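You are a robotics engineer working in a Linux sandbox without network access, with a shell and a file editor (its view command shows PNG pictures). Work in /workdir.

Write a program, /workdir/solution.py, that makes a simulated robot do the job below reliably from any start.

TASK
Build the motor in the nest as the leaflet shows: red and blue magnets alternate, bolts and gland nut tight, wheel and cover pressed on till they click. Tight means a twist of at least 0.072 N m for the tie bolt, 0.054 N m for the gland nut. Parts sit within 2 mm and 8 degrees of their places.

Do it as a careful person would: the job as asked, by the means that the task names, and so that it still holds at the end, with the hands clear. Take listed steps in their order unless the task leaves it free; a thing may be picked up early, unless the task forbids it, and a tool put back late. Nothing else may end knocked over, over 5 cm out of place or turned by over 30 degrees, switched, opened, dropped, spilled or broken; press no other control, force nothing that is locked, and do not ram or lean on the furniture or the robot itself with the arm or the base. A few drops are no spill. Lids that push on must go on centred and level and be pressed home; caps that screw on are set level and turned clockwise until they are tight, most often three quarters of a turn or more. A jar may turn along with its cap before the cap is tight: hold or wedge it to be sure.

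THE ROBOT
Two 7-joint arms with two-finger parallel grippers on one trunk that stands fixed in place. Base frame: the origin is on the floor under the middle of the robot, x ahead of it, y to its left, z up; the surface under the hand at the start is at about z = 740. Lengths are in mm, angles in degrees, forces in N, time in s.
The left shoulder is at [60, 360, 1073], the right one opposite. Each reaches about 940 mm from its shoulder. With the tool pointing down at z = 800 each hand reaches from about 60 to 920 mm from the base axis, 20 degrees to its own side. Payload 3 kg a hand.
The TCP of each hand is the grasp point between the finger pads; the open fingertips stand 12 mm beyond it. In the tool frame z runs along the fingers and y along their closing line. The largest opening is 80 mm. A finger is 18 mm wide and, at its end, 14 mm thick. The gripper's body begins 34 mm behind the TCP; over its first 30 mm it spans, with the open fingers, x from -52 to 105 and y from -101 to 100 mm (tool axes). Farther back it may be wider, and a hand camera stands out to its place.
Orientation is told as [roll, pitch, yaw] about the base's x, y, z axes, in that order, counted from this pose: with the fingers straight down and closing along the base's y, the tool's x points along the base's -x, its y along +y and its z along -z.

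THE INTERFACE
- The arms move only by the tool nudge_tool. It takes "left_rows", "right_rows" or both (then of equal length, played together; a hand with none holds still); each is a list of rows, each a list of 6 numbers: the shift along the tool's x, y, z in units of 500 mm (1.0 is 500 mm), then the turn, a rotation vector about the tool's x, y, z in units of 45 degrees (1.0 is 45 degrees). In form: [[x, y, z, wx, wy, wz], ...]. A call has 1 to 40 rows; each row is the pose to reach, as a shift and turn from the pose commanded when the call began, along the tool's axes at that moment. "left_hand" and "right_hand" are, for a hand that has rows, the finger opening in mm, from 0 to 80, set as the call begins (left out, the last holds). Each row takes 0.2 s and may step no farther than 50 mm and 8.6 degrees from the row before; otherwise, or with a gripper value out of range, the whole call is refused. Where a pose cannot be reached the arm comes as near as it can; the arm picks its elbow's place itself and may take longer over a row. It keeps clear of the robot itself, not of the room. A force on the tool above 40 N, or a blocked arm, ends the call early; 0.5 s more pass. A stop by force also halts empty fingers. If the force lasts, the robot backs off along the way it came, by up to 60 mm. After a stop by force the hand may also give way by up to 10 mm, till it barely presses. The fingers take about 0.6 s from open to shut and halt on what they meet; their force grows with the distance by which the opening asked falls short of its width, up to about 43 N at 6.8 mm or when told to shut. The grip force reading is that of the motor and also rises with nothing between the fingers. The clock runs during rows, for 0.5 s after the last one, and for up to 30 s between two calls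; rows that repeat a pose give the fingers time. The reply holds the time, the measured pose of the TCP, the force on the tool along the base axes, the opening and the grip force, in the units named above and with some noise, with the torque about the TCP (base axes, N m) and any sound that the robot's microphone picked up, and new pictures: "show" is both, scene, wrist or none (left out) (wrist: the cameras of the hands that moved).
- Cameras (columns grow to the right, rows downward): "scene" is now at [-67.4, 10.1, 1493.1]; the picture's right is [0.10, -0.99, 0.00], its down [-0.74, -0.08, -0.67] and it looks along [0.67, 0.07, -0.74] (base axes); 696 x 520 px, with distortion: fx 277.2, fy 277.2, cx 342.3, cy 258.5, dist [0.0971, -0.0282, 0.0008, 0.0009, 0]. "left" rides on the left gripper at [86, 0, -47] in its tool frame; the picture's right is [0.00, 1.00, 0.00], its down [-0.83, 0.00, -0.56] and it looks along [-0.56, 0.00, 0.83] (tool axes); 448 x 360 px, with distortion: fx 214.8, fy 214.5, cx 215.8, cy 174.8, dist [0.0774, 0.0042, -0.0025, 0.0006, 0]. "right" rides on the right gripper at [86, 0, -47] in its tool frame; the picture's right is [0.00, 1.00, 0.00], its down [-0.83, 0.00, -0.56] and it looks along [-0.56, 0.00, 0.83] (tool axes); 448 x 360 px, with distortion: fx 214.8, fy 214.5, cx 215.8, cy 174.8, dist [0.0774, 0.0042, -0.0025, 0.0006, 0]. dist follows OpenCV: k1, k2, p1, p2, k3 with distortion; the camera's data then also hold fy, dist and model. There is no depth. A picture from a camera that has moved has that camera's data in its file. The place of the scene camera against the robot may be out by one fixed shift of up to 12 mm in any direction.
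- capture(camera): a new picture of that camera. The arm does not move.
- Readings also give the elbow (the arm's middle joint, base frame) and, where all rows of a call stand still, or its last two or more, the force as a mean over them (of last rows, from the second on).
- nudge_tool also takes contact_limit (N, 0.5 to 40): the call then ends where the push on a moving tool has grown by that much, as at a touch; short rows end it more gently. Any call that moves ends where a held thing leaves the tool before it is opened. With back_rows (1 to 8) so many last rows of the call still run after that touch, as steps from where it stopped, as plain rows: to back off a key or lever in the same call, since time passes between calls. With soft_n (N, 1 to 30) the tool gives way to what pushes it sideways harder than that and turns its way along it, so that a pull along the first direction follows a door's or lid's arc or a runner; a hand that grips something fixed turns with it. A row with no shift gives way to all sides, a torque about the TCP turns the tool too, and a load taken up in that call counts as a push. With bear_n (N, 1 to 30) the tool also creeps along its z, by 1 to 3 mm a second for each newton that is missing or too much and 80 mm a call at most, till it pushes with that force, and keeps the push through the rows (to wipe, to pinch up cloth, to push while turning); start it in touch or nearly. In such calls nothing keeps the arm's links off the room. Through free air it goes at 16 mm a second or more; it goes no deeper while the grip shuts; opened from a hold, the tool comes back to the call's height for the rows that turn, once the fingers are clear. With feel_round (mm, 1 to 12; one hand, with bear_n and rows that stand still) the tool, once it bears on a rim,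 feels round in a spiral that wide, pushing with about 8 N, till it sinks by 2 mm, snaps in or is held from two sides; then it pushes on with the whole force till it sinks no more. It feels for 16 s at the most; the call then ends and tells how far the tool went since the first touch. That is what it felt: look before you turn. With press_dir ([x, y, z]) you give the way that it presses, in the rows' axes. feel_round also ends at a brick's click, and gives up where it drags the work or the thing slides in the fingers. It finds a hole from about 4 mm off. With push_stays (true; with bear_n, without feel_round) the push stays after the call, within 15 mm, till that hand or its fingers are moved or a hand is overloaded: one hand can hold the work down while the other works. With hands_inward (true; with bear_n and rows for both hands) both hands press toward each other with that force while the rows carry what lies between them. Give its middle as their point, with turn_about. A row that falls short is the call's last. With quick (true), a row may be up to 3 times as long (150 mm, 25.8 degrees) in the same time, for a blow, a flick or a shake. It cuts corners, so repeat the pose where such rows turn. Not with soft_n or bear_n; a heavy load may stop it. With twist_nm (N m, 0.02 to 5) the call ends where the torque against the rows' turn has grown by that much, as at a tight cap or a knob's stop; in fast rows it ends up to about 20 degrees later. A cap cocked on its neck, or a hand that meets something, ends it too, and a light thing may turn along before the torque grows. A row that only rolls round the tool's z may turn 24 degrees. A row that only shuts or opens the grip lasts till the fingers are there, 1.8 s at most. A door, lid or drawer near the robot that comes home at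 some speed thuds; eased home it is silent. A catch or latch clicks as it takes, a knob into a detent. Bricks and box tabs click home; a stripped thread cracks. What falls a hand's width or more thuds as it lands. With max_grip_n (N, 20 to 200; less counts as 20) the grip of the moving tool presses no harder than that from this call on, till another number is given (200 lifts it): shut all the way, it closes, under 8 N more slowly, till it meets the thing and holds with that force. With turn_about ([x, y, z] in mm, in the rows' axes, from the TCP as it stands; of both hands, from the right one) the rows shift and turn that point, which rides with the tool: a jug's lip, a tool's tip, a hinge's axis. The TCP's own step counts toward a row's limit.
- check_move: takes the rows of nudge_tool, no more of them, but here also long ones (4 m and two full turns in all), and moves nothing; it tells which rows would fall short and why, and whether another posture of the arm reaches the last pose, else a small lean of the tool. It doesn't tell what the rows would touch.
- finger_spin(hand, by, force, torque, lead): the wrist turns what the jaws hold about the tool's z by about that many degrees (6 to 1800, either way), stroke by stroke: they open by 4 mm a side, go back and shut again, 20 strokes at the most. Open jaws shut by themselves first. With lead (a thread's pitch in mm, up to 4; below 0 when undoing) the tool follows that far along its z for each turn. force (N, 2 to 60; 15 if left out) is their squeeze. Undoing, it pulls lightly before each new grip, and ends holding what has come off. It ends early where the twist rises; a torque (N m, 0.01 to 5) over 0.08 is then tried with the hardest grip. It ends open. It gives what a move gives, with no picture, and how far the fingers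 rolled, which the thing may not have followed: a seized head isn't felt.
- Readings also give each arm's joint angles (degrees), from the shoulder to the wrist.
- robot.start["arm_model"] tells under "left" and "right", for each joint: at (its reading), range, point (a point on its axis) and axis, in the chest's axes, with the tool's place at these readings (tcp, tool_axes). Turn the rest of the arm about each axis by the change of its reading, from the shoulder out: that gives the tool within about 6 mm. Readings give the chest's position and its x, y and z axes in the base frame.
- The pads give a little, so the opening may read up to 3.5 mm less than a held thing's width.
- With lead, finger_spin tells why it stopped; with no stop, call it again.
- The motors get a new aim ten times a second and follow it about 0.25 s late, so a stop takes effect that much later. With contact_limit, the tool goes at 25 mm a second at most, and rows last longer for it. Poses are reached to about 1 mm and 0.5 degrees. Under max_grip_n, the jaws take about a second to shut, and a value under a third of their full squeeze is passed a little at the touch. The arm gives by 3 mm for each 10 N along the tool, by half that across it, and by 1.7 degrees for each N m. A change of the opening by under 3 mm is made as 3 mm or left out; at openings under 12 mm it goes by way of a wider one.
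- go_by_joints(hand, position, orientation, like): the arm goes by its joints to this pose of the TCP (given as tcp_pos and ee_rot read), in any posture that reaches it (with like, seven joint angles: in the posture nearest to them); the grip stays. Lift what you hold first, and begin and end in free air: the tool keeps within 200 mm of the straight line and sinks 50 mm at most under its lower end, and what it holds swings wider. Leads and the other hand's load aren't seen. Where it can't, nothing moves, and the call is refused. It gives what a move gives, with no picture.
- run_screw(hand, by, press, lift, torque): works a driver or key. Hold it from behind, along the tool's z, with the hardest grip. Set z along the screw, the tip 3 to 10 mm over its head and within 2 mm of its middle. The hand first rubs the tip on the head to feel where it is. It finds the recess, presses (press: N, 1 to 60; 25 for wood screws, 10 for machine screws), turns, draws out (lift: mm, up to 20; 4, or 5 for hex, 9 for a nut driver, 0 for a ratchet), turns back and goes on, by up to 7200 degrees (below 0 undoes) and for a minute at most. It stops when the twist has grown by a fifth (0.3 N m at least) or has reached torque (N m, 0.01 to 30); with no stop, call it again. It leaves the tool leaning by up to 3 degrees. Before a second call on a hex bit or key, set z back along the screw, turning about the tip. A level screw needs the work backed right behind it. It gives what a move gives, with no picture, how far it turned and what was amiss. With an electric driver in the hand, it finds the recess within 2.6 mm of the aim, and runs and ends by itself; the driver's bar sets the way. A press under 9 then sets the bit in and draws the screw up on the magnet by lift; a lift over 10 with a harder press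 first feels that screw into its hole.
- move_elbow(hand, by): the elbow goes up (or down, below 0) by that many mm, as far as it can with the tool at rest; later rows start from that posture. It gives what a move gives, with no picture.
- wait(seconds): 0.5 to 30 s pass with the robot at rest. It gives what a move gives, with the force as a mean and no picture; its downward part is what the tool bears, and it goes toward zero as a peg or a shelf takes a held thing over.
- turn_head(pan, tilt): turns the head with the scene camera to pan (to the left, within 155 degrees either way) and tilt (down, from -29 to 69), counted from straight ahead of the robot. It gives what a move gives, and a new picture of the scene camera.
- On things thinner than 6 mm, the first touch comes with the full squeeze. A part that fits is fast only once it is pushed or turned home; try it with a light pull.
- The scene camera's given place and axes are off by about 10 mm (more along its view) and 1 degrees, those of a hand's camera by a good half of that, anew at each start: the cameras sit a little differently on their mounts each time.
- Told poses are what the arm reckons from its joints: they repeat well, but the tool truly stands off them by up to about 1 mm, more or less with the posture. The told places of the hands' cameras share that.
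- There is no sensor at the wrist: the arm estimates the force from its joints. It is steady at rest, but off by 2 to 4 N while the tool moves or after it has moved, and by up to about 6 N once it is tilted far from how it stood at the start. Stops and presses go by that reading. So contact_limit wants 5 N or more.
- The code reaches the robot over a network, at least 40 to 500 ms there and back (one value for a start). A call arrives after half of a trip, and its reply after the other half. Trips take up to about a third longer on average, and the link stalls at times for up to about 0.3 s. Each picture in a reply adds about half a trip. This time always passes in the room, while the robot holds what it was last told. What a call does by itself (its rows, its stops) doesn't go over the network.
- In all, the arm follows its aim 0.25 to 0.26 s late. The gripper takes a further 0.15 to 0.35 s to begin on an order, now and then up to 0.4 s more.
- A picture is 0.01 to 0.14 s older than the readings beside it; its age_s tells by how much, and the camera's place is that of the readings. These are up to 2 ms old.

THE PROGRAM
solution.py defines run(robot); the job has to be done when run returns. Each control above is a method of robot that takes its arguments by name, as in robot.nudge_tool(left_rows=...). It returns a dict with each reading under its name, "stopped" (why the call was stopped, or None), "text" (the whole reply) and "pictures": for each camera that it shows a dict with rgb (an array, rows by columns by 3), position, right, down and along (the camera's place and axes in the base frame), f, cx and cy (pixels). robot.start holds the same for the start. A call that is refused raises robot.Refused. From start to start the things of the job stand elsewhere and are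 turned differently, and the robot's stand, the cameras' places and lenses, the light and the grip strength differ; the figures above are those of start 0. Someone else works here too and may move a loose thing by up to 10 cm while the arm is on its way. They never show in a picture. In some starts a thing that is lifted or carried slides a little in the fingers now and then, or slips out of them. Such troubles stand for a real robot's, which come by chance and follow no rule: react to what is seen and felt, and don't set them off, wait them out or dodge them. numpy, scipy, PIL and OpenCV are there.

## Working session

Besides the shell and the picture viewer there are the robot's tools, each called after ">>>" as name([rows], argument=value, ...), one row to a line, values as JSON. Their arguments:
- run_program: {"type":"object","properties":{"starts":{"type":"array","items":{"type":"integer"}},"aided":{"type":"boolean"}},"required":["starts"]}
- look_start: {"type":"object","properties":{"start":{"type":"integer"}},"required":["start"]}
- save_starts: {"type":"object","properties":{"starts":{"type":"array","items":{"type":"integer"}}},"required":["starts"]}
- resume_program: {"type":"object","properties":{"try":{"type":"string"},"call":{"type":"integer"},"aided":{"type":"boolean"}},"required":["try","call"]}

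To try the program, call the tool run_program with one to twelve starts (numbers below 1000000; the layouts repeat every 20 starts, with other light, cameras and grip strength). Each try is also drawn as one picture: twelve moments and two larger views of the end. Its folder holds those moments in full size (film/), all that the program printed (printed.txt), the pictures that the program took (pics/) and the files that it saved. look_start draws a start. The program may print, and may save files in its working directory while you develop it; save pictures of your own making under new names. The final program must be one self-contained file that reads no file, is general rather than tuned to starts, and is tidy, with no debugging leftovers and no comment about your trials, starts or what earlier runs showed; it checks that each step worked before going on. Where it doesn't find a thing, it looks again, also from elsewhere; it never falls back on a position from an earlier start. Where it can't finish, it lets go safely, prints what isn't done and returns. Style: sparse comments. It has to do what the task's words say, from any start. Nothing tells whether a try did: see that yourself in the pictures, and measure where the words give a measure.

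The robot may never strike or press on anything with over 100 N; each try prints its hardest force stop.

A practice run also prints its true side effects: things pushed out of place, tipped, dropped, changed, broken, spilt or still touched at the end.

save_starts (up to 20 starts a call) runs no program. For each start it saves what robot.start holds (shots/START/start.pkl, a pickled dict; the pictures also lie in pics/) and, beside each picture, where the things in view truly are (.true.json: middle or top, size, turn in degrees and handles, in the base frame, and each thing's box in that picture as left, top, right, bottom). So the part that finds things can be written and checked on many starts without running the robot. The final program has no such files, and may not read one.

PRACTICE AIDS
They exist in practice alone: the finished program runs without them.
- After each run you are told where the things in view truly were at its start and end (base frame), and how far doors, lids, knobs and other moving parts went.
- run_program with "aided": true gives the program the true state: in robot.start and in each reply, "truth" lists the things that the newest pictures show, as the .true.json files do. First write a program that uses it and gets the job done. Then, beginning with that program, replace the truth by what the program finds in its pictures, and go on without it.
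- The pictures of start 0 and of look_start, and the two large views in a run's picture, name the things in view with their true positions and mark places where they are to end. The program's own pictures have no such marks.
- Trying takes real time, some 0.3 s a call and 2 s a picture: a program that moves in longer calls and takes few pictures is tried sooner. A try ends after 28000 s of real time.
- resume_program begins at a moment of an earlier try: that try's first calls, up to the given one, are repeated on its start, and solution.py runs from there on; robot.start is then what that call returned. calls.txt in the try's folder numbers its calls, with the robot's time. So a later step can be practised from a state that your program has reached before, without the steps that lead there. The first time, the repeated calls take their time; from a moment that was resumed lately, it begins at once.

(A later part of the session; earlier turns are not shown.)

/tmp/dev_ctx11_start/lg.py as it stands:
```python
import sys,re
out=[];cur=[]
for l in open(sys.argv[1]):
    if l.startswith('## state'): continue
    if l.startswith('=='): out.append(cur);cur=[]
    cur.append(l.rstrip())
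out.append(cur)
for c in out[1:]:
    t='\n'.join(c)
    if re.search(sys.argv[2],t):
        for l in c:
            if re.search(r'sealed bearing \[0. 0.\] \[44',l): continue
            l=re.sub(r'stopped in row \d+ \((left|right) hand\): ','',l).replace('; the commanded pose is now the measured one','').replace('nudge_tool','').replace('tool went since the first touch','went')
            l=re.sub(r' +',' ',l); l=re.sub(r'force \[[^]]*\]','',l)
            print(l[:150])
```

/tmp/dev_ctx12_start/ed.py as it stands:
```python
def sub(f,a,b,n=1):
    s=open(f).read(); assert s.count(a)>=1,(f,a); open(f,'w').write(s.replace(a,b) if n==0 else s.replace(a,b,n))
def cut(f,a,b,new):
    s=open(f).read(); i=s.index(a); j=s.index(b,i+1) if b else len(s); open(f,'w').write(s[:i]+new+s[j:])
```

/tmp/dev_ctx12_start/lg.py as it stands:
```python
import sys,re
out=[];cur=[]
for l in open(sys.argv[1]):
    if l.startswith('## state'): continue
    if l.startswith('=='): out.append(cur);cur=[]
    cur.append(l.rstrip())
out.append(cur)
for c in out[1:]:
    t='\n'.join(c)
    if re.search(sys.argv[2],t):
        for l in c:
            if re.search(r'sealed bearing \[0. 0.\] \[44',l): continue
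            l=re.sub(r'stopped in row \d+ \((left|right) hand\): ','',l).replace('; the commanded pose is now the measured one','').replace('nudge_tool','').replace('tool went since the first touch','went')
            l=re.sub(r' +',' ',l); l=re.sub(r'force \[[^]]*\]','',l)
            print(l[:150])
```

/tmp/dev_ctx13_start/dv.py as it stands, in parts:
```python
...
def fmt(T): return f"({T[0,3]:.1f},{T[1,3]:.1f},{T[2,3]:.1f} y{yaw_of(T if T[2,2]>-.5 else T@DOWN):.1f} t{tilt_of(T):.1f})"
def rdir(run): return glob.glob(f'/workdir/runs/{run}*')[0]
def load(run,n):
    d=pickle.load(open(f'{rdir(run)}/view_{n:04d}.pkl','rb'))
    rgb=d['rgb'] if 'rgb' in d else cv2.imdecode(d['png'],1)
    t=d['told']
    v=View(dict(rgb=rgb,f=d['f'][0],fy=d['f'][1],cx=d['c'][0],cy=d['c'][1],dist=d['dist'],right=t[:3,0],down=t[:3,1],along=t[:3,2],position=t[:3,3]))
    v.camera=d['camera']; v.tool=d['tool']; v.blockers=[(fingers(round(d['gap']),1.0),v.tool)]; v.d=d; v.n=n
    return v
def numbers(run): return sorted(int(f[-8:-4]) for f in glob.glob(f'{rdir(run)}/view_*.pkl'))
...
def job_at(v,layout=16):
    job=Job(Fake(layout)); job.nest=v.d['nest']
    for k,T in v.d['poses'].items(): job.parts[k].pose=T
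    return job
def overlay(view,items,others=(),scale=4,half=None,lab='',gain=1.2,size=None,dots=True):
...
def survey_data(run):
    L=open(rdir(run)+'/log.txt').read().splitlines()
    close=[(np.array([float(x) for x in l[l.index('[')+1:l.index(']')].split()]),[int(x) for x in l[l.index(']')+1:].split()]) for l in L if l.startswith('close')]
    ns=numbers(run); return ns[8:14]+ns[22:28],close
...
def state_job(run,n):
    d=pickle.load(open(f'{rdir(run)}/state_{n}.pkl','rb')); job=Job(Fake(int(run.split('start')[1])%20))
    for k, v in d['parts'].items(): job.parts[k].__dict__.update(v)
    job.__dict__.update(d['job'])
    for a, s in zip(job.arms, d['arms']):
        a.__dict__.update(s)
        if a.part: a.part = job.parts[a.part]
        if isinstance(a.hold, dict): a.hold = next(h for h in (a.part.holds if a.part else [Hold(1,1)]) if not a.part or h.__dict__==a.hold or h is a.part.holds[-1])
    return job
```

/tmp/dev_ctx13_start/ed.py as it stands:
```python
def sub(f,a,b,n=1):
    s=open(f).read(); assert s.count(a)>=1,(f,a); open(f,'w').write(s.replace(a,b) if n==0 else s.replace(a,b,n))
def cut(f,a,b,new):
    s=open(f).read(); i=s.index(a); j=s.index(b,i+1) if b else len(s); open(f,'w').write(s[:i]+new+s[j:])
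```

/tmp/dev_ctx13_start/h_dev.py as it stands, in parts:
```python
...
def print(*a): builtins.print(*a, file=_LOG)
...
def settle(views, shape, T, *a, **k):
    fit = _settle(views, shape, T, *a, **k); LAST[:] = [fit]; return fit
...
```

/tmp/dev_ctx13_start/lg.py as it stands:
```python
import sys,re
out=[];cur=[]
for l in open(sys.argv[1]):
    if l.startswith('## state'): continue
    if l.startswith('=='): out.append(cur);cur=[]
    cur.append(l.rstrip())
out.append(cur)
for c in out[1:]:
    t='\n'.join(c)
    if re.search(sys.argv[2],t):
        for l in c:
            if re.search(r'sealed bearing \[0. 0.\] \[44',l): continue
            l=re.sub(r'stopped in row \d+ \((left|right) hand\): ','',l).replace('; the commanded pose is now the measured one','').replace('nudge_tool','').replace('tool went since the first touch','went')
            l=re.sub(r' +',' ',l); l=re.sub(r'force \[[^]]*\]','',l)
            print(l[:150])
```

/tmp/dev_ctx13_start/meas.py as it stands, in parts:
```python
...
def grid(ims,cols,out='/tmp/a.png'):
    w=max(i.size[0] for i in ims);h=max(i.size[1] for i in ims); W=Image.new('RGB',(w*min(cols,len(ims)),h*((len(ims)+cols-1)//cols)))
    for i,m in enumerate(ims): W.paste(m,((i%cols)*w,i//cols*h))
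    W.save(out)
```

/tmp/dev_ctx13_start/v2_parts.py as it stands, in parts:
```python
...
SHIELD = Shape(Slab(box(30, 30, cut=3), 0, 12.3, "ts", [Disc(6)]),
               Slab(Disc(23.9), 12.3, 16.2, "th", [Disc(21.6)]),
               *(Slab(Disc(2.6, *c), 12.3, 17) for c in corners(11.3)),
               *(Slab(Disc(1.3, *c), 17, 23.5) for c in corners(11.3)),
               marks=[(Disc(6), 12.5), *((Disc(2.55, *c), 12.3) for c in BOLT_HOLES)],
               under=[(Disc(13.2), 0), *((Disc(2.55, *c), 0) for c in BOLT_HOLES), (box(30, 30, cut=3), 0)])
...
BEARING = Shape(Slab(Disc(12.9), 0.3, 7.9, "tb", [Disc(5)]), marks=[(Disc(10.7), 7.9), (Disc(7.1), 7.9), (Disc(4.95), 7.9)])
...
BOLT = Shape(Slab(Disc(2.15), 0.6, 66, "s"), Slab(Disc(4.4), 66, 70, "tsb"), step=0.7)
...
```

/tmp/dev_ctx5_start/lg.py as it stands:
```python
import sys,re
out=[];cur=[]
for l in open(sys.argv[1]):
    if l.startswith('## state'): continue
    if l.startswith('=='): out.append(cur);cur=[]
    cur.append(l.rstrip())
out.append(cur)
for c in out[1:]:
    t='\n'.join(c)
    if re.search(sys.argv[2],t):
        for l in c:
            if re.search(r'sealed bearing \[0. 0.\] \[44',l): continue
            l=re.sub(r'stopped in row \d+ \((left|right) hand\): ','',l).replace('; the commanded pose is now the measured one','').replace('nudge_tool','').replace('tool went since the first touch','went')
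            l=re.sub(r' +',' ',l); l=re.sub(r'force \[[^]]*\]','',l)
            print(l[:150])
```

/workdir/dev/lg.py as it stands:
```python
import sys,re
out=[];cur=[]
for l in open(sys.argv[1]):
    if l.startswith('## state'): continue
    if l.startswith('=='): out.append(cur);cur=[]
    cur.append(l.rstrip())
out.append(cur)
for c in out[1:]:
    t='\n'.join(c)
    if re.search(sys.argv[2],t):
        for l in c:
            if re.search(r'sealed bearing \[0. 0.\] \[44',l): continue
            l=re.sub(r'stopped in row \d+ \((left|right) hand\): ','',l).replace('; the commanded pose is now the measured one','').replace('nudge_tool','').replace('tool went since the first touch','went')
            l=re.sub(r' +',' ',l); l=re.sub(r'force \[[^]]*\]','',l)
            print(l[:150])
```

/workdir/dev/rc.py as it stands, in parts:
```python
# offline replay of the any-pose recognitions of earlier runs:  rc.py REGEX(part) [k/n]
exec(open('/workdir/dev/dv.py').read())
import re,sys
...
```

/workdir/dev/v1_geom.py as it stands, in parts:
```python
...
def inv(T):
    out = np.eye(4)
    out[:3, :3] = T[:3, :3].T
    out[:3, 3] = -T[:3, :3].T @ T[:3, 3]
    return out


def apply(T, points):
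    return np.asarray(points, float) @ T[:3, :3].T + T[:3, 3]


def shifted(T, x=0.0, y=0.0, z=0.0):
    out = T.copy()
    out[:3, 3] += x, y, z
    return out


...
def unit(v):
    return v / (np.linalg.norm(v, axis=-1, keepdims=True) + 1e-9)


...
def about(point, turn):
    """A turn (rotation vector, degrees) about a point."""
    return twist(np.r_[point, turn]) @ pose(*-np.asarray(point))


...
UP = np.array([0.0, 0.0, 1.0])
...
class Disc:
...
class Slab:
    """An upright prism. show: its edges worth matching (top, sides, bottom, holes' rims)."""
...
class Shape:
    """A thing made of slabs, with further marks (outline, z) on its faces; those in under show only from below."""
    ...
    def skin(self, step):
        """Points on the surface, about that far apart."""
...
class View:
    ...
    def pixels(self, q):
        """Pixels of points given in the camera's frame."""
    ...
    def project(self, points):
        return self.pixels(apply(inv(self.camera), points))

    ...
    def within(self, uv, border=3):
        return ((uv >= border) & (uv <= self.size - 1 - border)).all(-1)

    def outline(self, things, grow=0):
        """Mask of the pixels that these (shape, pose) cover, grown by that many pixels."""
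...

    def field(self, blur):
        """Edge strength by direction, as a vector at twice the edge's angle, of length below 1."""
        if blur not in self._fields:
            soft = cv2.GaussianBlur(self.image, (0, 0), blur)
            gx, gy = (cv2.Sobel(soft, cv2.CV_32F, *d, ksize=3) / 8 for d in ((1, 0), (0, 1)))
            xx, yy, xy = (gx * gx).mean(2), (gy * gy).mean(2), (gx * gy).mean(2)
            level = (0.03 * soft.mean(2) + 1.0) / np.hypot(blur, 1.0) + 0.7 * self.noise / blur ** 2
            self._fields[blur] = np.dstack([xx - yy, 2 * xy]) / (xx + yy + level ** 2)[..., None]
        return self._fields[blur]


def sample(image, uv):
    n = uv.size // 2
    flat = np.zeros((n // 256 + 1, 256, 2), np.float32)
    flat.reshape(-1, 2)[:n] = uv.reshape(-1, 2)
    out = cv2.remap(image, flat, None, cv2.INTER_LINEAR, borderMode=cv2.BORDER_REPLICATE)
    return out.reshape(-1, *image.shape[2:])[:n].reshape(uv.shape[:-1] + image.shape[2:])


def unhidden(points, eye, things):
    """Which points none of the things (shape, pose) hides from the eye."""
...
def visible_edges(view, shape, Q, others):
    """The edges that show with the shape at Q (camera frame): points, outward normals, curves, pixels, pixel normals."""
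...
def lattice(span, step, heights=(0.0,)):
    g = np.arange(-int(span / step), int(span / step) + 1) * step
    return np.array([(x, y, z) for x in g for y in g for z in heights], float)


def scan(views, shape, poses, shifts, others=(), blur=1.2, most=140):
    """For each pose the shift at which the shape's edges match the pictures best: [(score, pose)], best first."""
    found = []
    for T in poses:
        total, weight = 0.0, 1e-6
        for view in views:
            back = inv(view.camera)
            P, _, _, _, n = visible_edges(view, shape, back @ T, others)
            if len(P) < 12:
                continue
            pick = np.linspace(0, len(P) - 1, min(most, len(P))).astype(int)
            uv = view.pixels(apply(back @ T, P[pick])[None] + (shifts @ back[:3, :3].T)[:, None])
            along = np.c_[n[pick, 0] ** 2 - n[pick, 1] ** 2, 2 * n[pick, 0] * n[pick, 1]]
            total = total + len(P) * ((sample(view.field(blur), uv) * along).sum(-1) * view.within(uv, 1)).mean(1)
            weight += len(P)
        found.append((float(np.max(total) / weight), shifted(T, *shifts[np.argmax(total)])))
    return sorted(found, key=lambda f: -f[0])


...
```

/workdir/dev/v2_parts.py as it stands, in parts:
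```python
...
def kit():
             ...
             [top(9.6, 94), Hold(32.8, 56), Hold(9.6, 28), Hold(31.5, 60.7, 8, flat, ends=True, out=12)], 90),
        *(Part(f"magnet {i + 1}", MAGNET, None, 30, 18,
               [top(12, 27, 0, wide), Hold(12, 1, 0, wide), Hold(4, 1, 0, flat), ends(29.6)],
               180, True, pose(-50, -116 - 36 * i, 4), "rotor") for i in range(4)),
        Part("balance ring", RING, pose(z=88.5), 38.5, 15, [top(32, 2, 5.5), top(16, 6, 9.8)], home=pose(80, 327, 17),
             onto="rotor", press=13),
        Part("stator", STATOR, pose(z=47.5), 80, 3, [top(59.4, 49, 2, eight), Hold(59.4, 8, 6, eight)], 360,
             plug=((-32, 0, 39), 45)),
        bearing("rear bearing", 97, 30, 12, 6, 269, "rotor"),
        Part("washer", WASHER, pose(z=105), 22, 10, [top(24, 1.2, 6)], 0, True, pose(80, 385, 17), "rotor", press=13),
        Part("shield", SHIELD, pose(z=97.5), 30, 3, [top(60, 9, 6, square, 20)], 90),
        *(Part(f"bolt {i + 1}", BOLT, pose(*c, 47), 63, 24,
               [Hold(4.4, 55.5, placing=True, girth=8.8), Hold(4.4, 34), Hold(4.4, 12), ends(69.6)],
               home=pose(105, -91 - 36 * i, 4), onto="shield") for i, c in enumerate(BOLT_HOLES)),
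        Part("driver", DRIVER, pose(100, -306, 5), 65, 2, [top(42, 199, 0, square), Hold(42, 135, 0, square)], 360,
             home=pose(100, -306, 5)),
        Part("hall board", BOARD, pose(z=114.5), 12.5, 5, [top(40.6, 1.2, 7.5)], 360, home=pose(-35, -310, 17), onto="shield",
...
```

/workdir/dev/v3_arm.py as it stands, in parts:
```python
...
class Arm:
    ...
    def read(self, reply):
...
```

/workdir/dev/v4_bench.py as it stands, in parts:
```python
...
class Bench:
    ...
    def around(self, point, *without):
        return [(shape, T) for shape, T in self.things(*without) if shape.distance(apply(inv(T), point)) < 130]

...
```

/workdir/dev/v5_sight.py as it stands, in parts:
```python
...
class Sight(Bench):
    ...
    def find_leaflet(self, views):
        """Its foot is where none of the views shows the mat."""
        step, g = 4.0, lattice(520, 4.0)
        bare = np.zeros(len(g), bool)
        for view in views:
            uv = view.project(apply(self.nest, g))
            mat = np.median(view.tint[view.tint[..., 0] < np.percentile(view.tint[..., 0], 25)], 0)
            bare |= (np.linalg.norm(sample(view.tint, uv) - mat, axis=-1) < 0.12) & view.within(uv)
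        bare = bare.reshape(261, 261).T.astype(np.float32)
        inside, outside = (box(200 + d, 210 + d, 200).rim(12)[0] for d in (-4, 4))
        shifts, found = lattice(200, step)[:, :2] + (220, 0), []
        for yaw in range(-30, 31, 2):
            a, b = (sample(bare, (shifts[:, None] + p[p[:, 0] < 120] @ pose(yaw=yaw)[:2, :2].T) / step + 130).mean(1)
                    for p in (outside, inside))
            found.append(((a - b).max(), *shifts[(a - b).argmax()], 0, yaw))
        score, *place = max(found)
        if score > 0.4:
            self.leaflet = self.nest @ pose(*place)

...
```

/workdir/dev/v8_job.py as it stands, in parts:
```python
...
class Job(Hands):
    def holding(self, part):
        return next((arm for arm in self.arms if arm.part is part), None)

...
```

View /tmp/a.png

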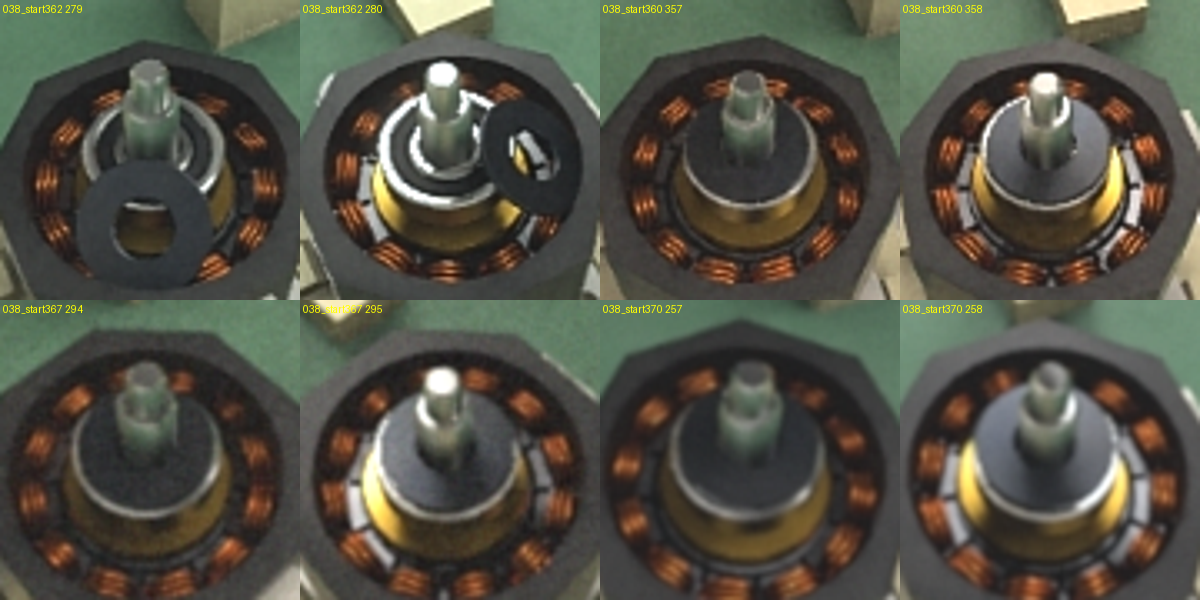

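```bash
cd /workdir/dev; cat > /tmp/v.py <<'E'
exec(open('/workdir/dev/dv.py').read())
import re
SEAL=Shape(BEARING.slabs[0].__class__(Disc(12.9),0.3,7.9), marks=[(Disc(10.7),7.9),(Disc(7.1),7.9)])
for d in sorted(glob.glob('/workdir/runs/03[3-8]_*')):
    run=os.path.basename(d); T=open(d+'/log.txt').read(); out=[]
    for key in ('== fit rear bearing','== fit washer'):
        if key not in T: continue
        t=T[T.index(key):]; m=re.search(r'inspect v(\d+)',t)
        if not m: continue
        n=int(m.group(1)); vs=[load(run,k) for k in [m for m in numbers(run) if m<=n][-2:]]
        job=job_at(vs[-1],0); b=job.parts['rear bearing']; w=job.parts['washer']
        f=settle(vs,SEAL,b.pose,(0.5,0.5,0.5,0.5,0.5,3),job.around(b.middle,b,w))
        out.append(round(f.score,2))
    print(run[-3:],out,end='; ')
E
python3 /tmp/v.py; echo; grep -n -i "screw" ../runs/038_start372/log.txt | head -8 | cut -c1-260; grep -n -i "screw" ../runs/038_start370/log.txt | head -4 | cut -c1-260; sed -n 1,70p h_dev.py | grep -n -A25 "class Spy"
```

```text
300 [0.88, 0.5]; 301 [0.76, 0.48]; 304 [0.82, 0.49]; 305 [0.89, 0.5]; 310 [0.8, 0.51]; 312 [0.83, 0.45]; 313 [0.8, 0.5]; 314 [0.92, 0.48]; 315 [0.8, 0.47]; 317 [0.81, 0.49]; 318 [0.83, 0.4]; 319 [0.79, 0.52]; 312 []; t36 []; 322 []; 323 []; 326 []; 327 []; 328 [0.84, 0.45]; 329 [0.41, 0.18]; 331 [0.89, 0.41]; 334 [0.76, 0.36]; 336 [0.75, 0.44]; 337 []; 338 [0.81, 0.47]; 339 []; 342 [0.77, 0.49]; 343 [0.92, 0.52]; 346 [0.85, 0.39]; 347 [0.62, 0.49]; 348 []; 349 [0.81, 0.41]; 351 [0.88, 0.47]; 356 [0.74, 0.41]; 360 [0.77, 0.5]; 361 []; 362 [0.79, 0.64]; 365 [0.79, 0.0]; 367 [0.8, 0.51]; 370 [0.78, 0.36]; 372 [0.86, 0.38]; 375 [0.78, 0.0]; 
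243:   [373 run_screw] heard: click, click | turned: 0.0 | stopped: the twist has grown
247:   [376 run_screw] heard: click, click | turned: 0.0 | stopped: the twist has grown
251:   [379 run_screw] heard: click, click | turned: 0.0 | stopped: the twist has grown
255:   [382 run_screw] heard: click | turned: 0.0 | stopped: the twist has grown
319:== screw_on gland nut t=1767
257:   [399 run_screw] heard: click | turned: 0.0 | stopped: the twist has grown
261:   [402 run_screw] heard: click | turned: 0.0 | stopped: the twist has grown
265:   [405 run_screw] heard: click | turned: 0.0 | stopped: the twist has grown
269:   [408 run_screw] heard: click | turned: 0.0 | stopped: the twist has grown
11:class Spy:
12-    def __init__(s, robot, n0=0):
13-        s._r = robot; s.start = robot.start; s.n = n0; s.truth = {}; s.latest = []; s.note(robot.start); s.Refused = robot.Refused; s.t = robot.start.get('t', 0); s.hard = ''; s.limit = 1e9
14-    def note(s, o):
15-        if o.get('truth'):
16-            s.latest = o['truth']
17-            for t in o['truth']: s.truth[t['name']] = t
18-    def __getattr__(s, name):
19-        f = getattr(s._r, name)
20-        def g(**k):
21-            if s.t > s.limit: raise RuntimeError('dev time limit')
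22-            o = f(**k); s.n += 1; s.note(o); s.t = o.get('t', s.t)
23-            known = ("stops so far", 'left_', 'right_', 't:', 'chest', 'head', 'left joints', 'right joints', 'truth')
24-            extra = [l for l in o['text'].split('\n') if not l.startswith(known) and l != s.hard]
25-            for l in extra:
26-                if l.startswith('hardest press'): s.hard = l
27-            if extra and name not in ('capture', 'move_elbow'):
28-                t = ' | '.join(extra)
29-                for a, b in (("; the commanded pose now lies on the row's line, as far along as the tool got", ''), ('the force on the tool changed by as much as was asked', 'touch'), ('; the commanded pose is now the measured one', ''), ('stopped in row', 'row'), (' hand)', ')')): t = t.replace(a, b)
30-                print(f'   [{s.n} {name.replace("nudge_tool", "")}]', t[:300])
31-            return o
32-        return g
33-def fmt(T): return f"({T[0,3]:.1f},{T[1,3]:.1f},{T[2,3]:.1f} y{yaw_of(T if T[2,2]>-.5 else T@DOWN):.1f} t{tilt_of(T):.1f})"
34-SKIP = ('robot', 'arms', 'parts')
35-def snapshot(job, tag):
36-    d = dict(parts={k: {a: getattr(p, a) for a in ('pose', 'fitted', 'seat', 'lost', 'colour', 'oriented', 'fast')} for k, p in job.parts.items()},
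```

```bash
cd /workdir/dev; python3 lg.py ../runs/038_start375/log.txt '== fit washer' | cut -c1-130 | head -24; grep -n "found" ../runs/038_start375/log.txt | cut -c1-100; cat > /tmp/v.py <<'E'
exec(open('/workdir/dev/dv.py').read())
import re
for marks,win in (([(Disc(7.1),7.9)],(2,1.5)),([(Disc(7.1),7.9),(Disc(10.7),7.9)],(1,1))):
  SEAL=Shape(Slab(Disc(12.9),0.3,7.9), marks=marks)
  for d in sorted(glob.glob('/workdir/runs/03[368]_*')):
    run=os.path.basename(d); T=open(d+'/log.txt').read(); out=[]
    for key in ('== fit rear bearing','== fit washer'):
        if key not in T: continue
        t=T[T.index(key):]; m=re.search(r'inspect v(\d+)',t)
        if not m: continue
        n=int(m.group(1)); vs=[load(run,k) for k in [m for m in numbers(run) if m<=n][-2:]]
        job=job_at(vs[-1],0); b=job.parts['rear bearing']; w=job.parts['washer']
        f=settle(vs,SEAL,b.pose,(0.5,0.5,0.5,0.5,0.5,3),job.around(b.middle,b,w),windows=win)
        out.append(round(f.score,2))
    if out: print(run[-3:],*out,end='; ')
  print()
E
python3 /tmp/v.py
```

```text
== fit washer t=1102
 confirm v300 True 0.95 [ 0.38 -0.08 -0. -0.05 0. 0. ] (80.4,384.9,17.0 y0.0 t0.1) TRUE[80, 386, 18] z17..19 y-90 t0
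 confirm v301 True 0.77 [-0.04 0.4 0.02 0.04 -0.17 0. ] (79.3,385.3,17.0 y0.0 t0.2) TRUE[80, 386, 18] z17..19 y-90 t0
 confirm v301 True 0.73 [-0.02 0.08 0.04 -0.06 0.14 -0.01] (80.4,385.0,17.0 y-0.0 t0.2) TRUE[80, 386, 18] z17..19 y-90 t0
 gripped left (-0.5,0.0,6.7 y0.0 t179.7) lean 0 cost 2 gap 22.9 j [ 17. 45. -20. 103. 24. 36. -18.]
DROPPED washer row 7 of 22 at (48.5,229.4,55.5 y-16.2 t0.1)
 recognise v313 3149 0.15 (20.6,200.9,12.0 y-36.5 t90.0)
 recognise v321 3102 0.16 (19.9,198.0,9.1 y-51.6 t88.5)
 recognise v329 3128 0.16 (4.7,196.8,4.3 y61.4 t36.3)
 recognise v349 3106 0.16 (21.1,201.8,12.0 y-35.0 t89.9)
 recognise v354 4 0.58 (-47.2,-16.1,17.0 y0.7 t96.2)
 FOUND washer (-47.2,-16.1,17.0 y0.7 t96.2)
no hand can get at the washer
no hand can get at the washer
no hand can get at the washer
no hand can get at the washer
4:   found flange (20.0,-158.4,0.2 y46.2 t0.2) [array([  20., -158.,    7.])]
5:   found rotor (3.1,463.6,0.3 y24.3 t0.2) [array([  3., 464.,  57.])]
6:   found stator (152.5,340.9,0.1 y-166.2 t0.1) [array([155., 342.,  26.])]
7:   found shield (7.5,239.8,0.4 y0.5 t0.3) [array([  7., 241.,  12.])]
8:   found wheel (-242.2,-286.0,0.0 y0.0 t0.1) [array([-242., -286.,    5.])]
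9:   found cover (185.6,-198.8,0.1 y0.0 t0.2) [array([ 186., -198.,   16.])]
10:   found gland nut (162.9,-7.6,-0.0 y0.0 t0.2) [array([163.,  -7.,   8.])]
300 0.96 0.1; 301 0.82 0.05; 304 0.74 0.13; 305 0.91 0.09; 310 0.83 0.13; 312 0.9 0.16; 313 0.87 0.1; 314 0.93 0.14; 315 0.81 0.12; 317 0.85 0.07; 318 0.91 0.11; 319 0.86 0.1; 328 0.83 0.16; 329 0.32 0.12; 331 0.89 0.12; 334 0.8 0.14; 336 0.77 0.16; 338 0.89 0.13; 360 0.83 0.06; 362 0.84 0.64; 365 0.78 0.0; 367 0.77 0.08; 370 0.86 0.1; 372 0.87 0.12; 375 0.86 0.0; 
300 0.88 0.17; 301 0.65 0.14; 304 0.7 0.3; 305 0.85 0.24; 310 0.79 0.23; 312 0.83 0.23; 313 0.66 0.17; 314 0.9 0.12; 315 0.73 0.29; 317 0.79 0.14; 318 0.82 0.11; 319 0.79 0.23; 328 0.83 0.15; 329 0.34 0.16; 331 0.88 0.25; 334 0.68 0.25; 336 0.7 0.21; 338 0.68 0.06; 360 0.76 0.16; 362 0.76 0.63; 365 0.63 0.0; 367 0.75 0.18; 370 0.76 0.25; 372 0.85 0.19; 375 0.75 0.0; 
```

```bash
cd /workdir/dev; grep -c "not where it was" ../runs/03[3-8]_*/log.txt | grep -v ":0" | cut -c9-; python3 lg.py ../runs/038_start375/log.txt '== fit shield' | cut -c1-130 | head -6; for f in ../runs/033_*/log.txt; do grep -B2 -A3 "not where it was" $f | grep -E "not where|FOUND|confirm.*False" | cut -c1-130; done; python3 lg.py ../runs/036_start329/log.txt 'FOUND' | grep -E "==|FOUND|recognise|no hand" | cut -c1-120 | head -30
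```

```text
033_start304/log.txt:1
033_start317/log.txt:1
033_start319/log.txt:1
036_start329/log.txt:1
036_start331/log.txt:1
036_start334/log.txt:3
036_start336/log.txt:2
037_start342/log.txt:1
037_start343/log.txt:6
037_start346/log.txt:1
037_start347/log.txt:1
037_start356/log.txt:1
038_start360/log.txt:1
038_start362/log.txt:2
038_start365/log.txt:1
038_start367/log.txt:2
038_start372/log.txt:1
038_start375/log.txt:1
== fit shield t=1358
 confirm v359 False 0.15 [ 0.24 -0.17 -0.11 0.09 -0.01 -0.27] (6.8,232.7,0.3 y-5.3 t0.4) TRUE[8, 213, 12] z0..23 y158 t0
the shield is not where it was
 recognise v366 6608 0.78 (7.9,211.5,0.4 y68.3 t0.1) TRUE[8, 213, 12] z0..23 y158 t0
 FOUND shield (7.9,211.5,0.4 y68.3 t0.1) TRUE[8, 213, 12] z0..23 y158 t0
 confirm v369 True 0.83 [-0.23 -0.2 -0.29 -0.09 0.13 0.04] (7.6,211.3,0.2 y68.3 t0.1) TRUE[8, 213, 12] z0..23 y158 t0
   confirm v202 False 0.08 [ 0.38  0.05  0.    0.11 -0.02  0.8 ] (-94.4,26.6,-0.0 y82.7 t0.2) 
the stator is not where it was
   FOUND stator (-99.5,-32.7,-0.0 y76.1 t0.4) TRUE[-100, -36, 26] z0..52 y-14 t0
   confirm v313 False 0.06 [ 0.08  0.12 -0.01 -0.01  0.    0.  ] (-116.9,-248.5,0.0 y0.0 t0.0) 
the wheel is not where it was
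   FOUND wheel (-110.5,-184.5,0.1 y0.0 t0.1) TRUE[-110, -185, 5] z0..11 y-120 t0
   confirm v215 False 0.1 [-0.3   0.3  -0.1   0.04  0.03 -0.72] (141.7,172.7,0.1 y81.3 t0.4) 
the shield is not where it was
   FOUND shield (199.2,151.9,0.4 y81.5 t0.1) TRUE[199, 152, 12] z0..23 y-9 t0
== fit flange t=221
 recognise v74 5424 0.83 (-187.8,296.1,0.2 y0.2 t0.3) TRUE[-188, 296, 7] z0..13 y0 t0
 FOUND flange (-187.8,296.1,0.2 y0.2 t0.3) TRUE[-188, 296, 7] z0..13 y0 t0
== fit magnet 3 t=474
 recognise v166 143 0.61 (-41.7,-162.6,16.0 y11.7 t0.2) TRUE[-41, -163, 31] z16..45 y-78 t0
 FOUND magnet 3 (-41.7,-162.6,16.0 y11.7 t0.2) TRUE[-41, -163, 31] z16..45 y-78 t0
== fit magnet 4 t=600
 recognise v205 224 0.61 (4.9,-103.9,5.9 y-140.1 t89.9) TRUE[-6, -113, 6] z0..12 y-50 t90
 FOUND magnet 4 (4.9,-103.9,5.9 y-140.1 t89.9) TRUE[-6, -113, 6] z0..12 y-50 t90
 recognise v233 425 0.53 (15.7,-119.6,2.1 y-44.6 t89.9) TRUE[5, -130, 2] z0..4 y-141 t90
 FOUND magnet 4 (15.7,-119.6,2.1 y-44.6 t89.9) TRUE[5, -130, 2] z0..4 y-141 t90
== fit balance ring t=849
 recognise v273 946 0.58 (29.0,246.8,7.7 y179.9 t179.7) TRUE[28, 247, 4] z0..8 y-72 t180
 FOUND balance ring (29.0,246.8,7.7 y179.9 t179.7) TRUE[28, 247, 4] z0..8 y-72 t180
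no hand can get at the balance ring
no hand can get at the balance ring
== fit stator t=1306
 recognise v445 8211 0.68 (-97.1,140.4,-0.1 y42.3 t0.3) TRUE[-97, 142, 26] z0..52 y177 t0
 FOUND stator (-97.1,140.4,-0.1 y-92.7 t0.3) TRUE[-97, 142, 26] z0..52 y177 t0
 recognise v455 8371 0.64 (-113.3,216.3,0.0 y42.1 t0.3) TRUE[-114, 218, 26] z0..52 y177 t0
 FOUND stator (-113.3,216.3,0.0 y-92.9 t0.3) TRUE[-114, 218, 26] z0..52 y177 t0
== fit washer t=1484
 recognise v499 203 0.76 (43.2,314.5,-0.1 y-0.1 t0.1) TRUE[43, 314, 1] z0..2 y-54 t180
 FOUND washer (43.2,314.5,-0.1 y-0.1 t0.1) TRUE[43, 314, 1] z0..2 y-54 t180
 recognise v526 1 0.0 (-60.5,-145.8,26.2 y179.8 t66.0)
 recognise v531 1 0.0 (-51.5,-110.6,27.6 y57.9 t90.0)
 recognise v535 1 0.0 (-46.1,-106.5,17.4 y179.9 t180.0)
 recognise v539 1 0.0 (-54.3,-109.5,16.0 y-0.1 t0.0)
 recognise v561 13 0.32 (-42.0,6.5,17.6 y-179.8 t90.0) TRUE[0, 0, 98] z97..99 y-83 t180
 recognise v565 5 0.16 (-42.4,-23.2,17.6 y175.6 t90.0)
```

```bash
cd /workdir/dev; cat > /tmp/c.py <<'E'
exec(open('/workdir/dev/dv.py').read())
import re,copy
cases=[]
for d in sorted(glob.glob('/workdir/runs/03[4-8]_*')):
    run=os.path.basename(d); name=None; seen=set()
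    for l in open(d+'/log.txt'):
        m=re.match(r'== (\w+) (.*) t=',l)
        if m: name='driver' if m.group(1) in('tighten','put_away') else m.group(2)
        m=re.search(r'confirm v(\d+) \w+ .* t([\d.]+)\) TRUE\[(-?\d+), (-?\d+), (-?\d+)\] z.* t(\d+)',l)
        if m and 45<float(m.group(2))<135 and 45<float(m.group(6))<135 and int(m.group(1)) not in seen:
            seen.add(int(m.group(1))); cases.append((run,int(m.group(1)),name,np.array([float(m.group(k)) for k in (3,4,5)])))
def hues(v,gain):
    h=copy.copy(v); h.image=np.float32(100+gain*np.dstack([v.tint,v.tint[...,:1]]).clip(-0.6,0.6)); h._fields={}; h.noise=max(0.4, 1.48*np.median(np.abs(cv2.Laplacian(h.image[...,0],cv2.CV_32F)))/3); return h
res={}
rng=np.random.default_rng(0)
for run,n,name,true in cases:
    try: v=load(run,n)
    except Exception: continue
    job=job_at(v,0); p=job.parts[name]
    if p.pose is None or np.linalg.norm((apply(inv(job.nest),p.middle)-true)[:2])>8: continue
    others=job.around(p.middle,p); span=7
    poses=[about(p.middle,a*UP)@p.pose for a in np.arange(-2,3)*span/2.5]; row=[]
    for vs in ([v],[v,hues(v,100)],[hues(v,100)],[v,hues(v,50)],[hues(v,50)],[v,hues(v,50),hues(v,50)]):
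        T=scan(vs,p.shape,poses,lattice(span,1.0),others)[0][1]
        f=settle([v],p.shape,T,(1.5,1.5,.5,.6,.6,3),others,windows=(3,2,1.5,1.5))
        row.append(np.linalg.norm((apply(inv(job.nest)@f.pose,p.shape.middle)-true)[:2]))
    res.setdefault(name.split()[0] if name.split()[0] in('bolt','magnet') else name,[]).append(row)
for k,r in res.items():
    r=np.array(r); print(k,len(r),'>2.2:',(r>2.2).sum(0),'mean',r.mean(0))
E
OMP_NUM_THREADS=1 python3 /tmp/c.py
```

```text
magnet 45 >2.2: [3 3 5 3 6 3] mean [1.19 1.15 1.27 1.16 1.25 1.15]
bolt 108 >2.2: [59 42 46 40 49 41] mean [2.92 2.09 2.17 2.19 2.25 2.05]
rotor 26 >2.2: [2 1 1 2 1 1] mean [1.2  1.19 1.25 1.21 1.16 1.13]
rear bearing 2 >2.2: [1 0 1 1 1 1] mean [1.88 1.18 2.38 1.88 2.2  1.69]
```

```bash
cd /workdir/dev; cat > /tmp/c2.py <<'E'
exec(open('/tmp/c.py').read().split('res={}')[0])
B2=Shape(Slab(Disc(2.15), 0.6, 66, "sb"), Slab(Disc(4.4), 66, 70, "tsb"), step=0.7)
def bare_map(v):
    mat=np.median(v.tint[v.tint[...,0]<np.percentile(v.tint[...,0],25)],0)
    return np.clip(1.6-np.linalg.norm(v.tint-mat,axis=2)/0.1,0,1).astype(np.float32)
def scan2(views,shape,poses,shifts,others,k,shape2=None):
    found=[]
    for T in poses:
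        total=0
        for view in views:
            back=inv(view.camera); P,N,_,_,n=visible_edges(view,shape,back@T,others)
            if len(P)<12: continue
            uv=view.pixels(apply(back@T,P)[None]+(shifts@back[:3,:3].T)[:,None])
            along=np.c_[n[:,0]**2-n[:,1]**2,2*n[:,0]*n[:,1]]
            total=total+((sample(view.field(1.2),uv)*along).sum(-1)).mean(1)
            S=shape.skin(2); S=S[unhidden(apply(T,S),view.camera[:3,3],others)]
            uv=view.pixels(apply(back@T,S)[None]+(shifts@back[:3,:3].T)[:,None])
            total=total-k*sample(view.bare,uv).mean(1)
        found.append((float(np.max(total)),shifted(T,*shifts[np.argmax(total)])))
    return sorted(found,key=lambda f:-f[0])
E=[]; ims=[]
for run,n,name,true in cases:
    if 'bolt' not in name: continue
    try: v=load(run,n)
    except Exception: continue
    job=job_at(v,0); p=job.parts[name]
    if p.pose is None or np.linalg.norm((apply(inv(job.nest),p.middle)-true)[:2])>8: continue
    others=job.around(p.middle,p); span=7; v.bare=bare_map(v)
    poses=[about(p.middle,a*UP)@p.pose for a in np.arange(-2,3)*span/2.5]; row=[]; L=lattice(span,1.0)
    for sh,f in ((BOLT,lambda sh:scan([v],sh,poses,L,others)),(BOLT,lambda sh:scan([v,hues(v,100)],sh,poses,L,others)),(B2,lambda sh:scan([v,hues(v,100)],sh,poses,L,others)),
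              (BOLT,lambda sh:scan2([v],sh,poses,L,others,1)),(BOLT,lambda sh:scan2([v],sh,poses,L,others,2.5)),(B2,lambda sh:scan2([v],sh,poses,L,others,2.5))):
        T=f(sh)[0][1]
        fit=settle([v],sh,T,(1.5,1.5,.5,.6,.6,3),others,windows=(3,2,1.5,1.5))
        P=inv(job.nest)@fit.pose; e=apply(P,p.shape.middle)-true; ax=unit(P[:3,2]*(1,1,0))
        row.append((e@ax,e@np.cross(UP,ax)))
    E.append(row)
    if max(np.abs(row[4]))>2.4 and len(ims)<12: ims.append(overlay(v,[(BOLT,fit.pose)],size=260,lab=f'{run[-3:]} {n} {np.round(row[4],1)}'))
E=np.array(E); print(len(E)); print('median along',np.median(E[...,0],0)); print('along>2',(np.abs(E[...,0]-np.median(E[...,0],0))>2).sum(0),'across>2',(np.abs(E[...,1])>2).sum(0))
grid(ims,4)
E
OMP_NUM_THREADS=1 python3 /tmp/c2.py
```

```text
108
median along [0.59 0.36 0.3  0.22 0.17 0.16]
along>2 [49 40 29 23 18 15] across>2 [30  3  4  2  2  2]
```

View /tmp/a.png

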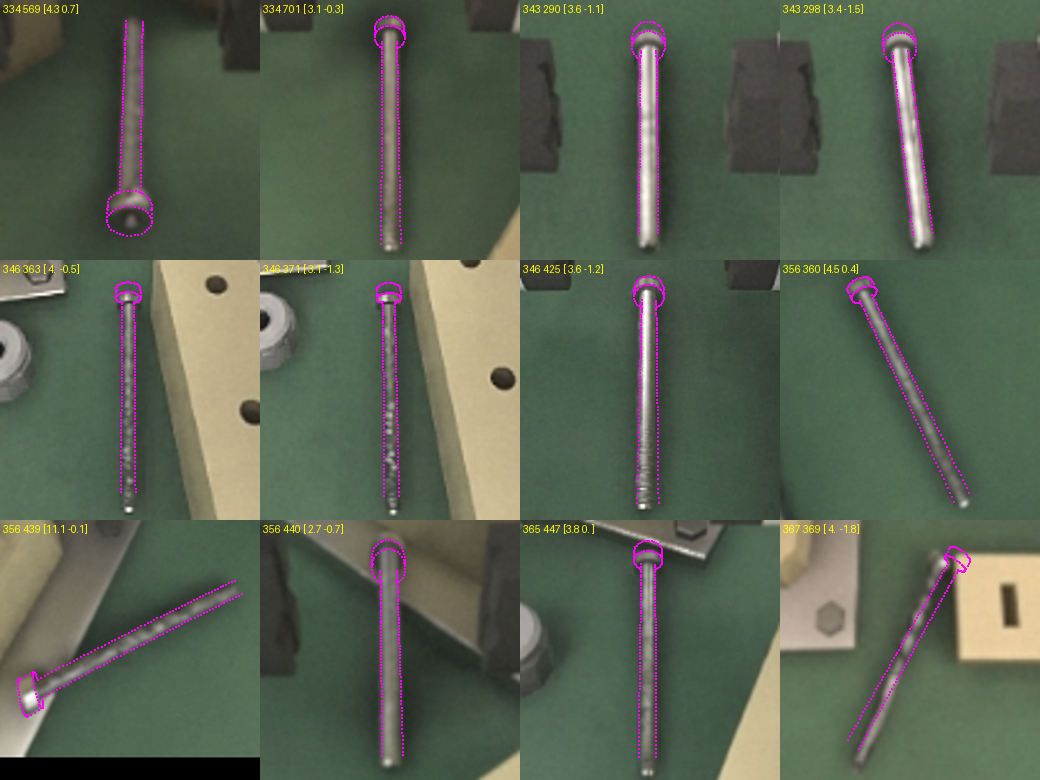

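```bash
cd /workdir/dev; cp -r /workdir/dev /tmp/dev_ctx14_start; cat > /tmp/e.py <<'E'
exec(open('/workdir/dev/ed.py').read())
sub('v1_geom.py','''    def field(self, blur):''','''    @functools.cached_property
    def bare(self):
        """Near 1 where a pixel has the mat's colour, else 0."""
        mat = np.median(self.tint[self.tint[..., 0] < np.percentile(self.tint[..., 0], 25)], 0)
        return np.clip(1.7 - np.linalg.norm(self.tint - mat, axis=2) / 0.1, 0, 1)

    def contrast(self, shape, T, shifts):
        """For each shift, how much more of the mat shows round the shape's silhouette than in it."""
        inner, outer = (self.outline([(shape, T)], grow) for grow in (0, 3))
        moves = self.project(apply(T, shape.middle) + shifts) - self.project(apply(T, shape.middle))
        outside, inside = (sample(self.bare, np.argwhere(mask)[::2, ::-1] + moves[:, None]).mean(1) for mask in (outer & ~inner, inner))
        return outside - inside

    def field(self, blur):''')
sub('v1_geom.py','''others=(), blur=1.2, most=140):
    """For each pose the shift at which the shape's edges match the pictures best: [(score, pose)], best first."""''','''others=(), blur=1.2, most=140, silhouette=0.0):
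    """For each pose the shift at which the shape's edges, and with that weight its silhouette on the mat, match the
    pictures best: [(score, pose)], best first."""''')
sub('v1_geom.py','''            total = total + len(P) * ((sample(view.field(blur), uv) * along).sum(-1) * view.within(uv, 1)).mean(1)
''','''            match = ((sample(view.field(blur), uv) * along).sum(-1) * view.within(uv, 1)).mean(1)
            total = total + len(P) * (match + (silhouette and silhouette * view.contrast(shape, T, shifts)))
''')
sub('v5_sight.py','''            mat = np.median(view.tint[view.tint[..., 0] < np.percentile(view.tint[..., 0], 25)], 0)
            bare |= (np.linalg.norm(sample(view.tint, uv) - mat, axis=-1) < 0.12) & view.within(uv)
''','''            bare |= (sample(view.bare, uv) > 0.5) & view.within(uv)
''')
E
python3 /tmp/e.py; cat > /tmp/c2.py <<'E'
exec(open('/tmp/c.py').read().split('res={}')[0])
B2=Shape(Slab(Disc(2.15), 0.6, 66, "sb"), Slab(Disc(4.4), 66, 70, "tsb"), step=0.7)
R={}; ims=[]
for run,n,name,true in cases:
    try: v=load(run,n)
    except Exception: continue
    job=job_at(v,0); p=job.parts[name]
    if p.pose is None or np.linalg.norm((apply(inv(job.nest),p.middle)-true)[:2])>8: continue
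    others=job.around(p.middle,p); span=7
    poses=[about(p.middle,a*UP)@p.pose for a in np.arange(-2,3)*span/2.5]; row=[]; L=lattice(span,1.0)
    for k,sig in ((0,1.5),(1,1.5),(2.5,1.5),(6,1.5),(2.5,.5),(6,.5)):
        T=scan([v],p.shape,poses,L,others,silhouette=k)[0][1]
        fit=settle([v],p.shape,T,(sig,sig,.5,.6,.6,3),others,windows=(3,2,1.5,1.5))
        P=inv(job.nest)@fit.pose; e=apply(P,p.shape.middle)-true; ax=unit(P[:3,2]*(1,1,0))
        row.append((e@ax,e@np.cross(UP,ax),fit.score))
    R.setdefault(name.split()[0],[]).append(row)
for k,E in R.items():
    E=np.array(E); print(k,len(E),'median along',np.median(E[...,0],0),'along>2',(np.abs(E[...,0]-np.median(E[...,0],0))>2).sum(0),'across>2',(np.abs(E[...,1])>2).sum(0),'score<.3',(E[...,2]<.3).sum(0))
E
OMP_NUM_THREADS=1 python3 /tmp/c2.py
```

```text
magnet 45 median along [0.21 0.22 0.22 0.19 0.18 0.21] along>2 [2 2 3 3 4 3] across>2 [1 2 4 4 6 6] score<.3 [0 0 0 0 0 0]
bolt 108 median along [ 0.59  0.   -0.    0.01  0.05  0.06] along>2 [49 15  7  5  8  7] across>2 [30  3  3  3  3  4] score<.3 [1 0 0 0 0 0]
rotor 26 median along [-0.23 -0.21 -0.32 -0.21 -0.23 -0.19] along>2 [4 3 4 3 4 4] across>2 [0 0 0 0 0 0] score<.3 [0 0 0 0 0 0]
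rear 2 median along [-1.34 -1.34 -1.13 -1.13 -0.93 -0.93] along>2 [0 0 0 0 0 0] across>2 [0 0 1 1 1 1] score<.3 [0 0 0 0 0 0]
```

```bash
cd /workdir/dev; cat > /tmp/s.py <<'E'
exec(open('/workdir/dev/dv.py').read())
import re
for d in sorted(glob.glob('/workdir/runs/03[3678]_*')):
    run=os.path.basename(d); T=open(d+'/log.txt').read(); out=[]
    for m in re.finditer(r'== tighten (bolt \d).*?## state (\d+)',T,re.S):
        try: job=state_job(run,int(m.group(2)))
        except Exception as e: continue
        a=job.holding(job.parts['driver'])
        if a: out.append(round((inv(job.nest)@a.load)[2,3],1))
    if out: print(run[-3:],*out,end='; ')
E
python3 /tmp/s.py
```

```text
300 110.3 110.1 109.3 109.4; 301 113.6 109.6 110.0 110.2; 304 109.9 109.6 109.6 109.4; 305 110.1 109.7 109.6 109.8; 310 110.1 110.0 109.9 109.9; 312 110.2 109.9 109.9 109.8; 313 110.3 110.2 109.8 109.9; 314 110.3 109.6 109.8 109.3; 315 110.1 109.6 109.7 109.9; 317 110.6 109.9 109.8 109.5; 318 109.8 110.1 110.0 109.8; 319 110.4 110.0 109.9 109.9; 328 110.4 110.9 110.7 110.4; 329 109.9 109.2; 331 111.7 109.9 109.5 110.7; 334 109.4 109.6 109.5; 336 110.4 110.6 110.3; 338 109.5 109.6 109.3 109.5; 
```

```bash
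cd /workdir/dev; python3 lg.py ../runs/033_start301/log.txt '== tighten bolt [12]' | cut -c1-150; grep -n "state" ../runs/038_start372/log.txt | sed -n 18,24p; ls ../runs/038_start372 | grep state | head -30 | tr '\n' ' '; python3 - <<'E'
exec(open('/workdir/dev/dv.py').read())
import re,traceback
T=open('/workdir/runs/038_start372/log.txt').read()
for m in re.finditer(r'== tighten (bolt \d).*?## state (\d+)',T,re.S):
    try:
        job=state_job('038_start372',int(m.group(2))); a=job.holding(job.parts['driver']); print(m.group(1),fmt(inv(job.nest)@a.load))
    except Exception as e: print(repr(e))
E
```

```text
== tighten bolt 1 t=937
 confirm v281 True 0.84 [ 0.86 -0.35 0.07 0.04 -0.39 -0.12] (99.6,-307.3,5.1 y-0.1 t0.4)
 confirm v282 True 0.77 [-0.21 -0.13 -0.01 0.02 0.06 0.34] (99.3,-307.3,5.1 y0.2 t0.3)
 confirm v282 True 0.8 [-0.04 -0.14 0.07 0.01 0.02 0.29] (99.5,-307.4,5.2 y0.2 t0.4)
 gripped right (-0.0,0.0,199.5 y0.0 t179.9) lean 0 cost 3 gap 42.1 j [17. 38. -6. 81. 4. 60. 10.]
 in hand v286 0.74 0 [ 0.13 -0.09 0.22 -0.41 -0.09 0.14] load (24.4,23.6,134.6 y30.0 t5.8)
 [288 run_screw] heard: click | turned: 0.0 | stopped: the twist has grown
== tighten bolt 2 t=990
 in hand v289 0.76 0 [ 0.09 -0.15 -0.12 0.18 1.28 -0.2 ] load (-27.5,19.9,136.3 y29.5 t0.9)
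 [291 run_screw] heard: click | turned: 0.0 | stopped: the twist has grown
213:## state 323 t=1088 ok
223:## state 334 t=1126 ok
244:## state 373 t=1291 ok
248:## state 376 t=1318 ok
252:## state 379 t=1346 ok
256:## state 382 t=1372 ok
262:## state 388 t=1390 ok
state_101.pkl state_110.pkl state_160.pkl state_177.pkl state_193.pkl state_209.pkl state_227.pkl state_238.pkl state_255.pkl state_272.pkl state_286.pkl state_298.pkl state_309.pkl state_323.pkl state_334.pkl state_373.pkl state_376.pkl state_379.pkl state_382.pkl state_388.pkl state_443.pkl state_470.pkl state_493.pkl state_504.pkl state_506.pkl state_59.pkl state_71.pkl state_88.pkl ValueError('The truth value of an array with more than one element is ambiguous. Use a.any() or a.all()')
ValueError('The truth value of an array with more than one element is ambiguous. Use a.any() or a.all()')
ValueError('The truth value of an array with more than one element is ambiguous. Use a.any() or a.all()')
ValueError('The truth value of an array with more than one element is ambiguous. Use a.any() or a.all()')
```

```bash
cd /workdir/dev; python3 - <<'E'
s=open('dv.py').read()
s=s.replace("h.__dict__==a.hold or","(h.width,h.short)==(a.hold['width'],a.hold['short']) or"); open('dv.py','w').write(s)
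E
sed -i "s/03\[3678\]_/03[78]_/" /tmp/s.py; python3 /tmp/s.py; echo; ls ../runs/033_start301/ | grep -v -E "view_|state_"; grep -n -E "run_screw" ../runs/033_start301/calls.txt; grep -n -E "run_screw" ../runs/038_start372/calls.txt; grep -i -A12 "truly at the end" ../runs/033_start301/*.txt | head
```

```text
342 110.2 110.2 110.2; 346 109.8 109.9 109.6; 347 109.4 110.0 110.1 109.9; 356 109.8 109.6 109.6; 360 110.5 110.0 110.0; 365 110.5 109.9 109.8 109.5; 367 110.3 109.9 109.9 109.7; 370 110.9 110.3 110.6 110.7; 372 113.3 113.3 113.3 113.3; 375 109.6 109.5 109.5 109.9; 
calls.txt
film
film.png
log.txt
pics
printed.txt
solution.py
288:288 989.9 s run_screw
291:291 1023.4 s run_screw
294:294 1052.9 s run_screw
297:297 1082.2 s run_screw
373:373 1291.2 s run_screw
376:376 1317.7 s run_screw
379:379 1345.5 s run_screw
382:382 1372.2 s run_screw
```

```bash
cd /workdir/dev; cat > /tmp/s2.py <<'E'
exec(open('/workdir/dev/dv.py').read())
import re
HEAD=Shape(Slab(Disc(4.4), 66, 70, "tsb"), step=0.7)
ims=[]
for run in ('033_start301','033_start300','038_start372','036_start331'):
    T=open(rdir(run)+'/log.txt').read(); t=T[T.index('== fit hall board'):]; n=int(re.search(r'inspect v(\d+)',t).group(1))
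    vs=[load(run,k) for k in [m for m in numbers(run) if m<=n][-2:]]; job=job_at(vs[-1],0); out=[]
    for i in range(1,5):
        p=job.parts[f'bolt {i}']; 
        if p.pose is None: continue
        o=job.around(p.middle,p)
        S=scan(vs,BOLT,[p.pose],lattice(1,.5,np.arange(-3,6,.5)),o)[0][1]
        f=settle(vs,BOLT,S,(.5,.5,1,.2,.2,1),o,windows=(2,1.5,1.5)); out.append(f'{(inv(job.nest)@f.pose)[2,3]:.1f}({f.score:.2f},{f.count})')
    print(run,*out)
    ims+=[overlay(v,[(SHIELD,job.parts['shield'].pose)],size=300,dots=False,lab=run[-3:]) for v in vs]
grid(ims,4)
E
python3 /tmp/s2.py
```

```text
033_start301 41.5(0.74,80) 43.4(0.73,116) 42.9(0.75,156) 43.7(0.60,162)
033_start300 42.8(0.71,84) 42.8(0.68,105) 47.8(0.55,182) 43.3(0.52,167)
038_start372 49.7(0.54,156) 42.4(0.58,133) 41.3(0.61,99) 46.2(0.67,127)
036_start331 42.0(0.69,80) 44.9(0.60,153) 41.6(0.65,147) 43.6(0.58,160)
```

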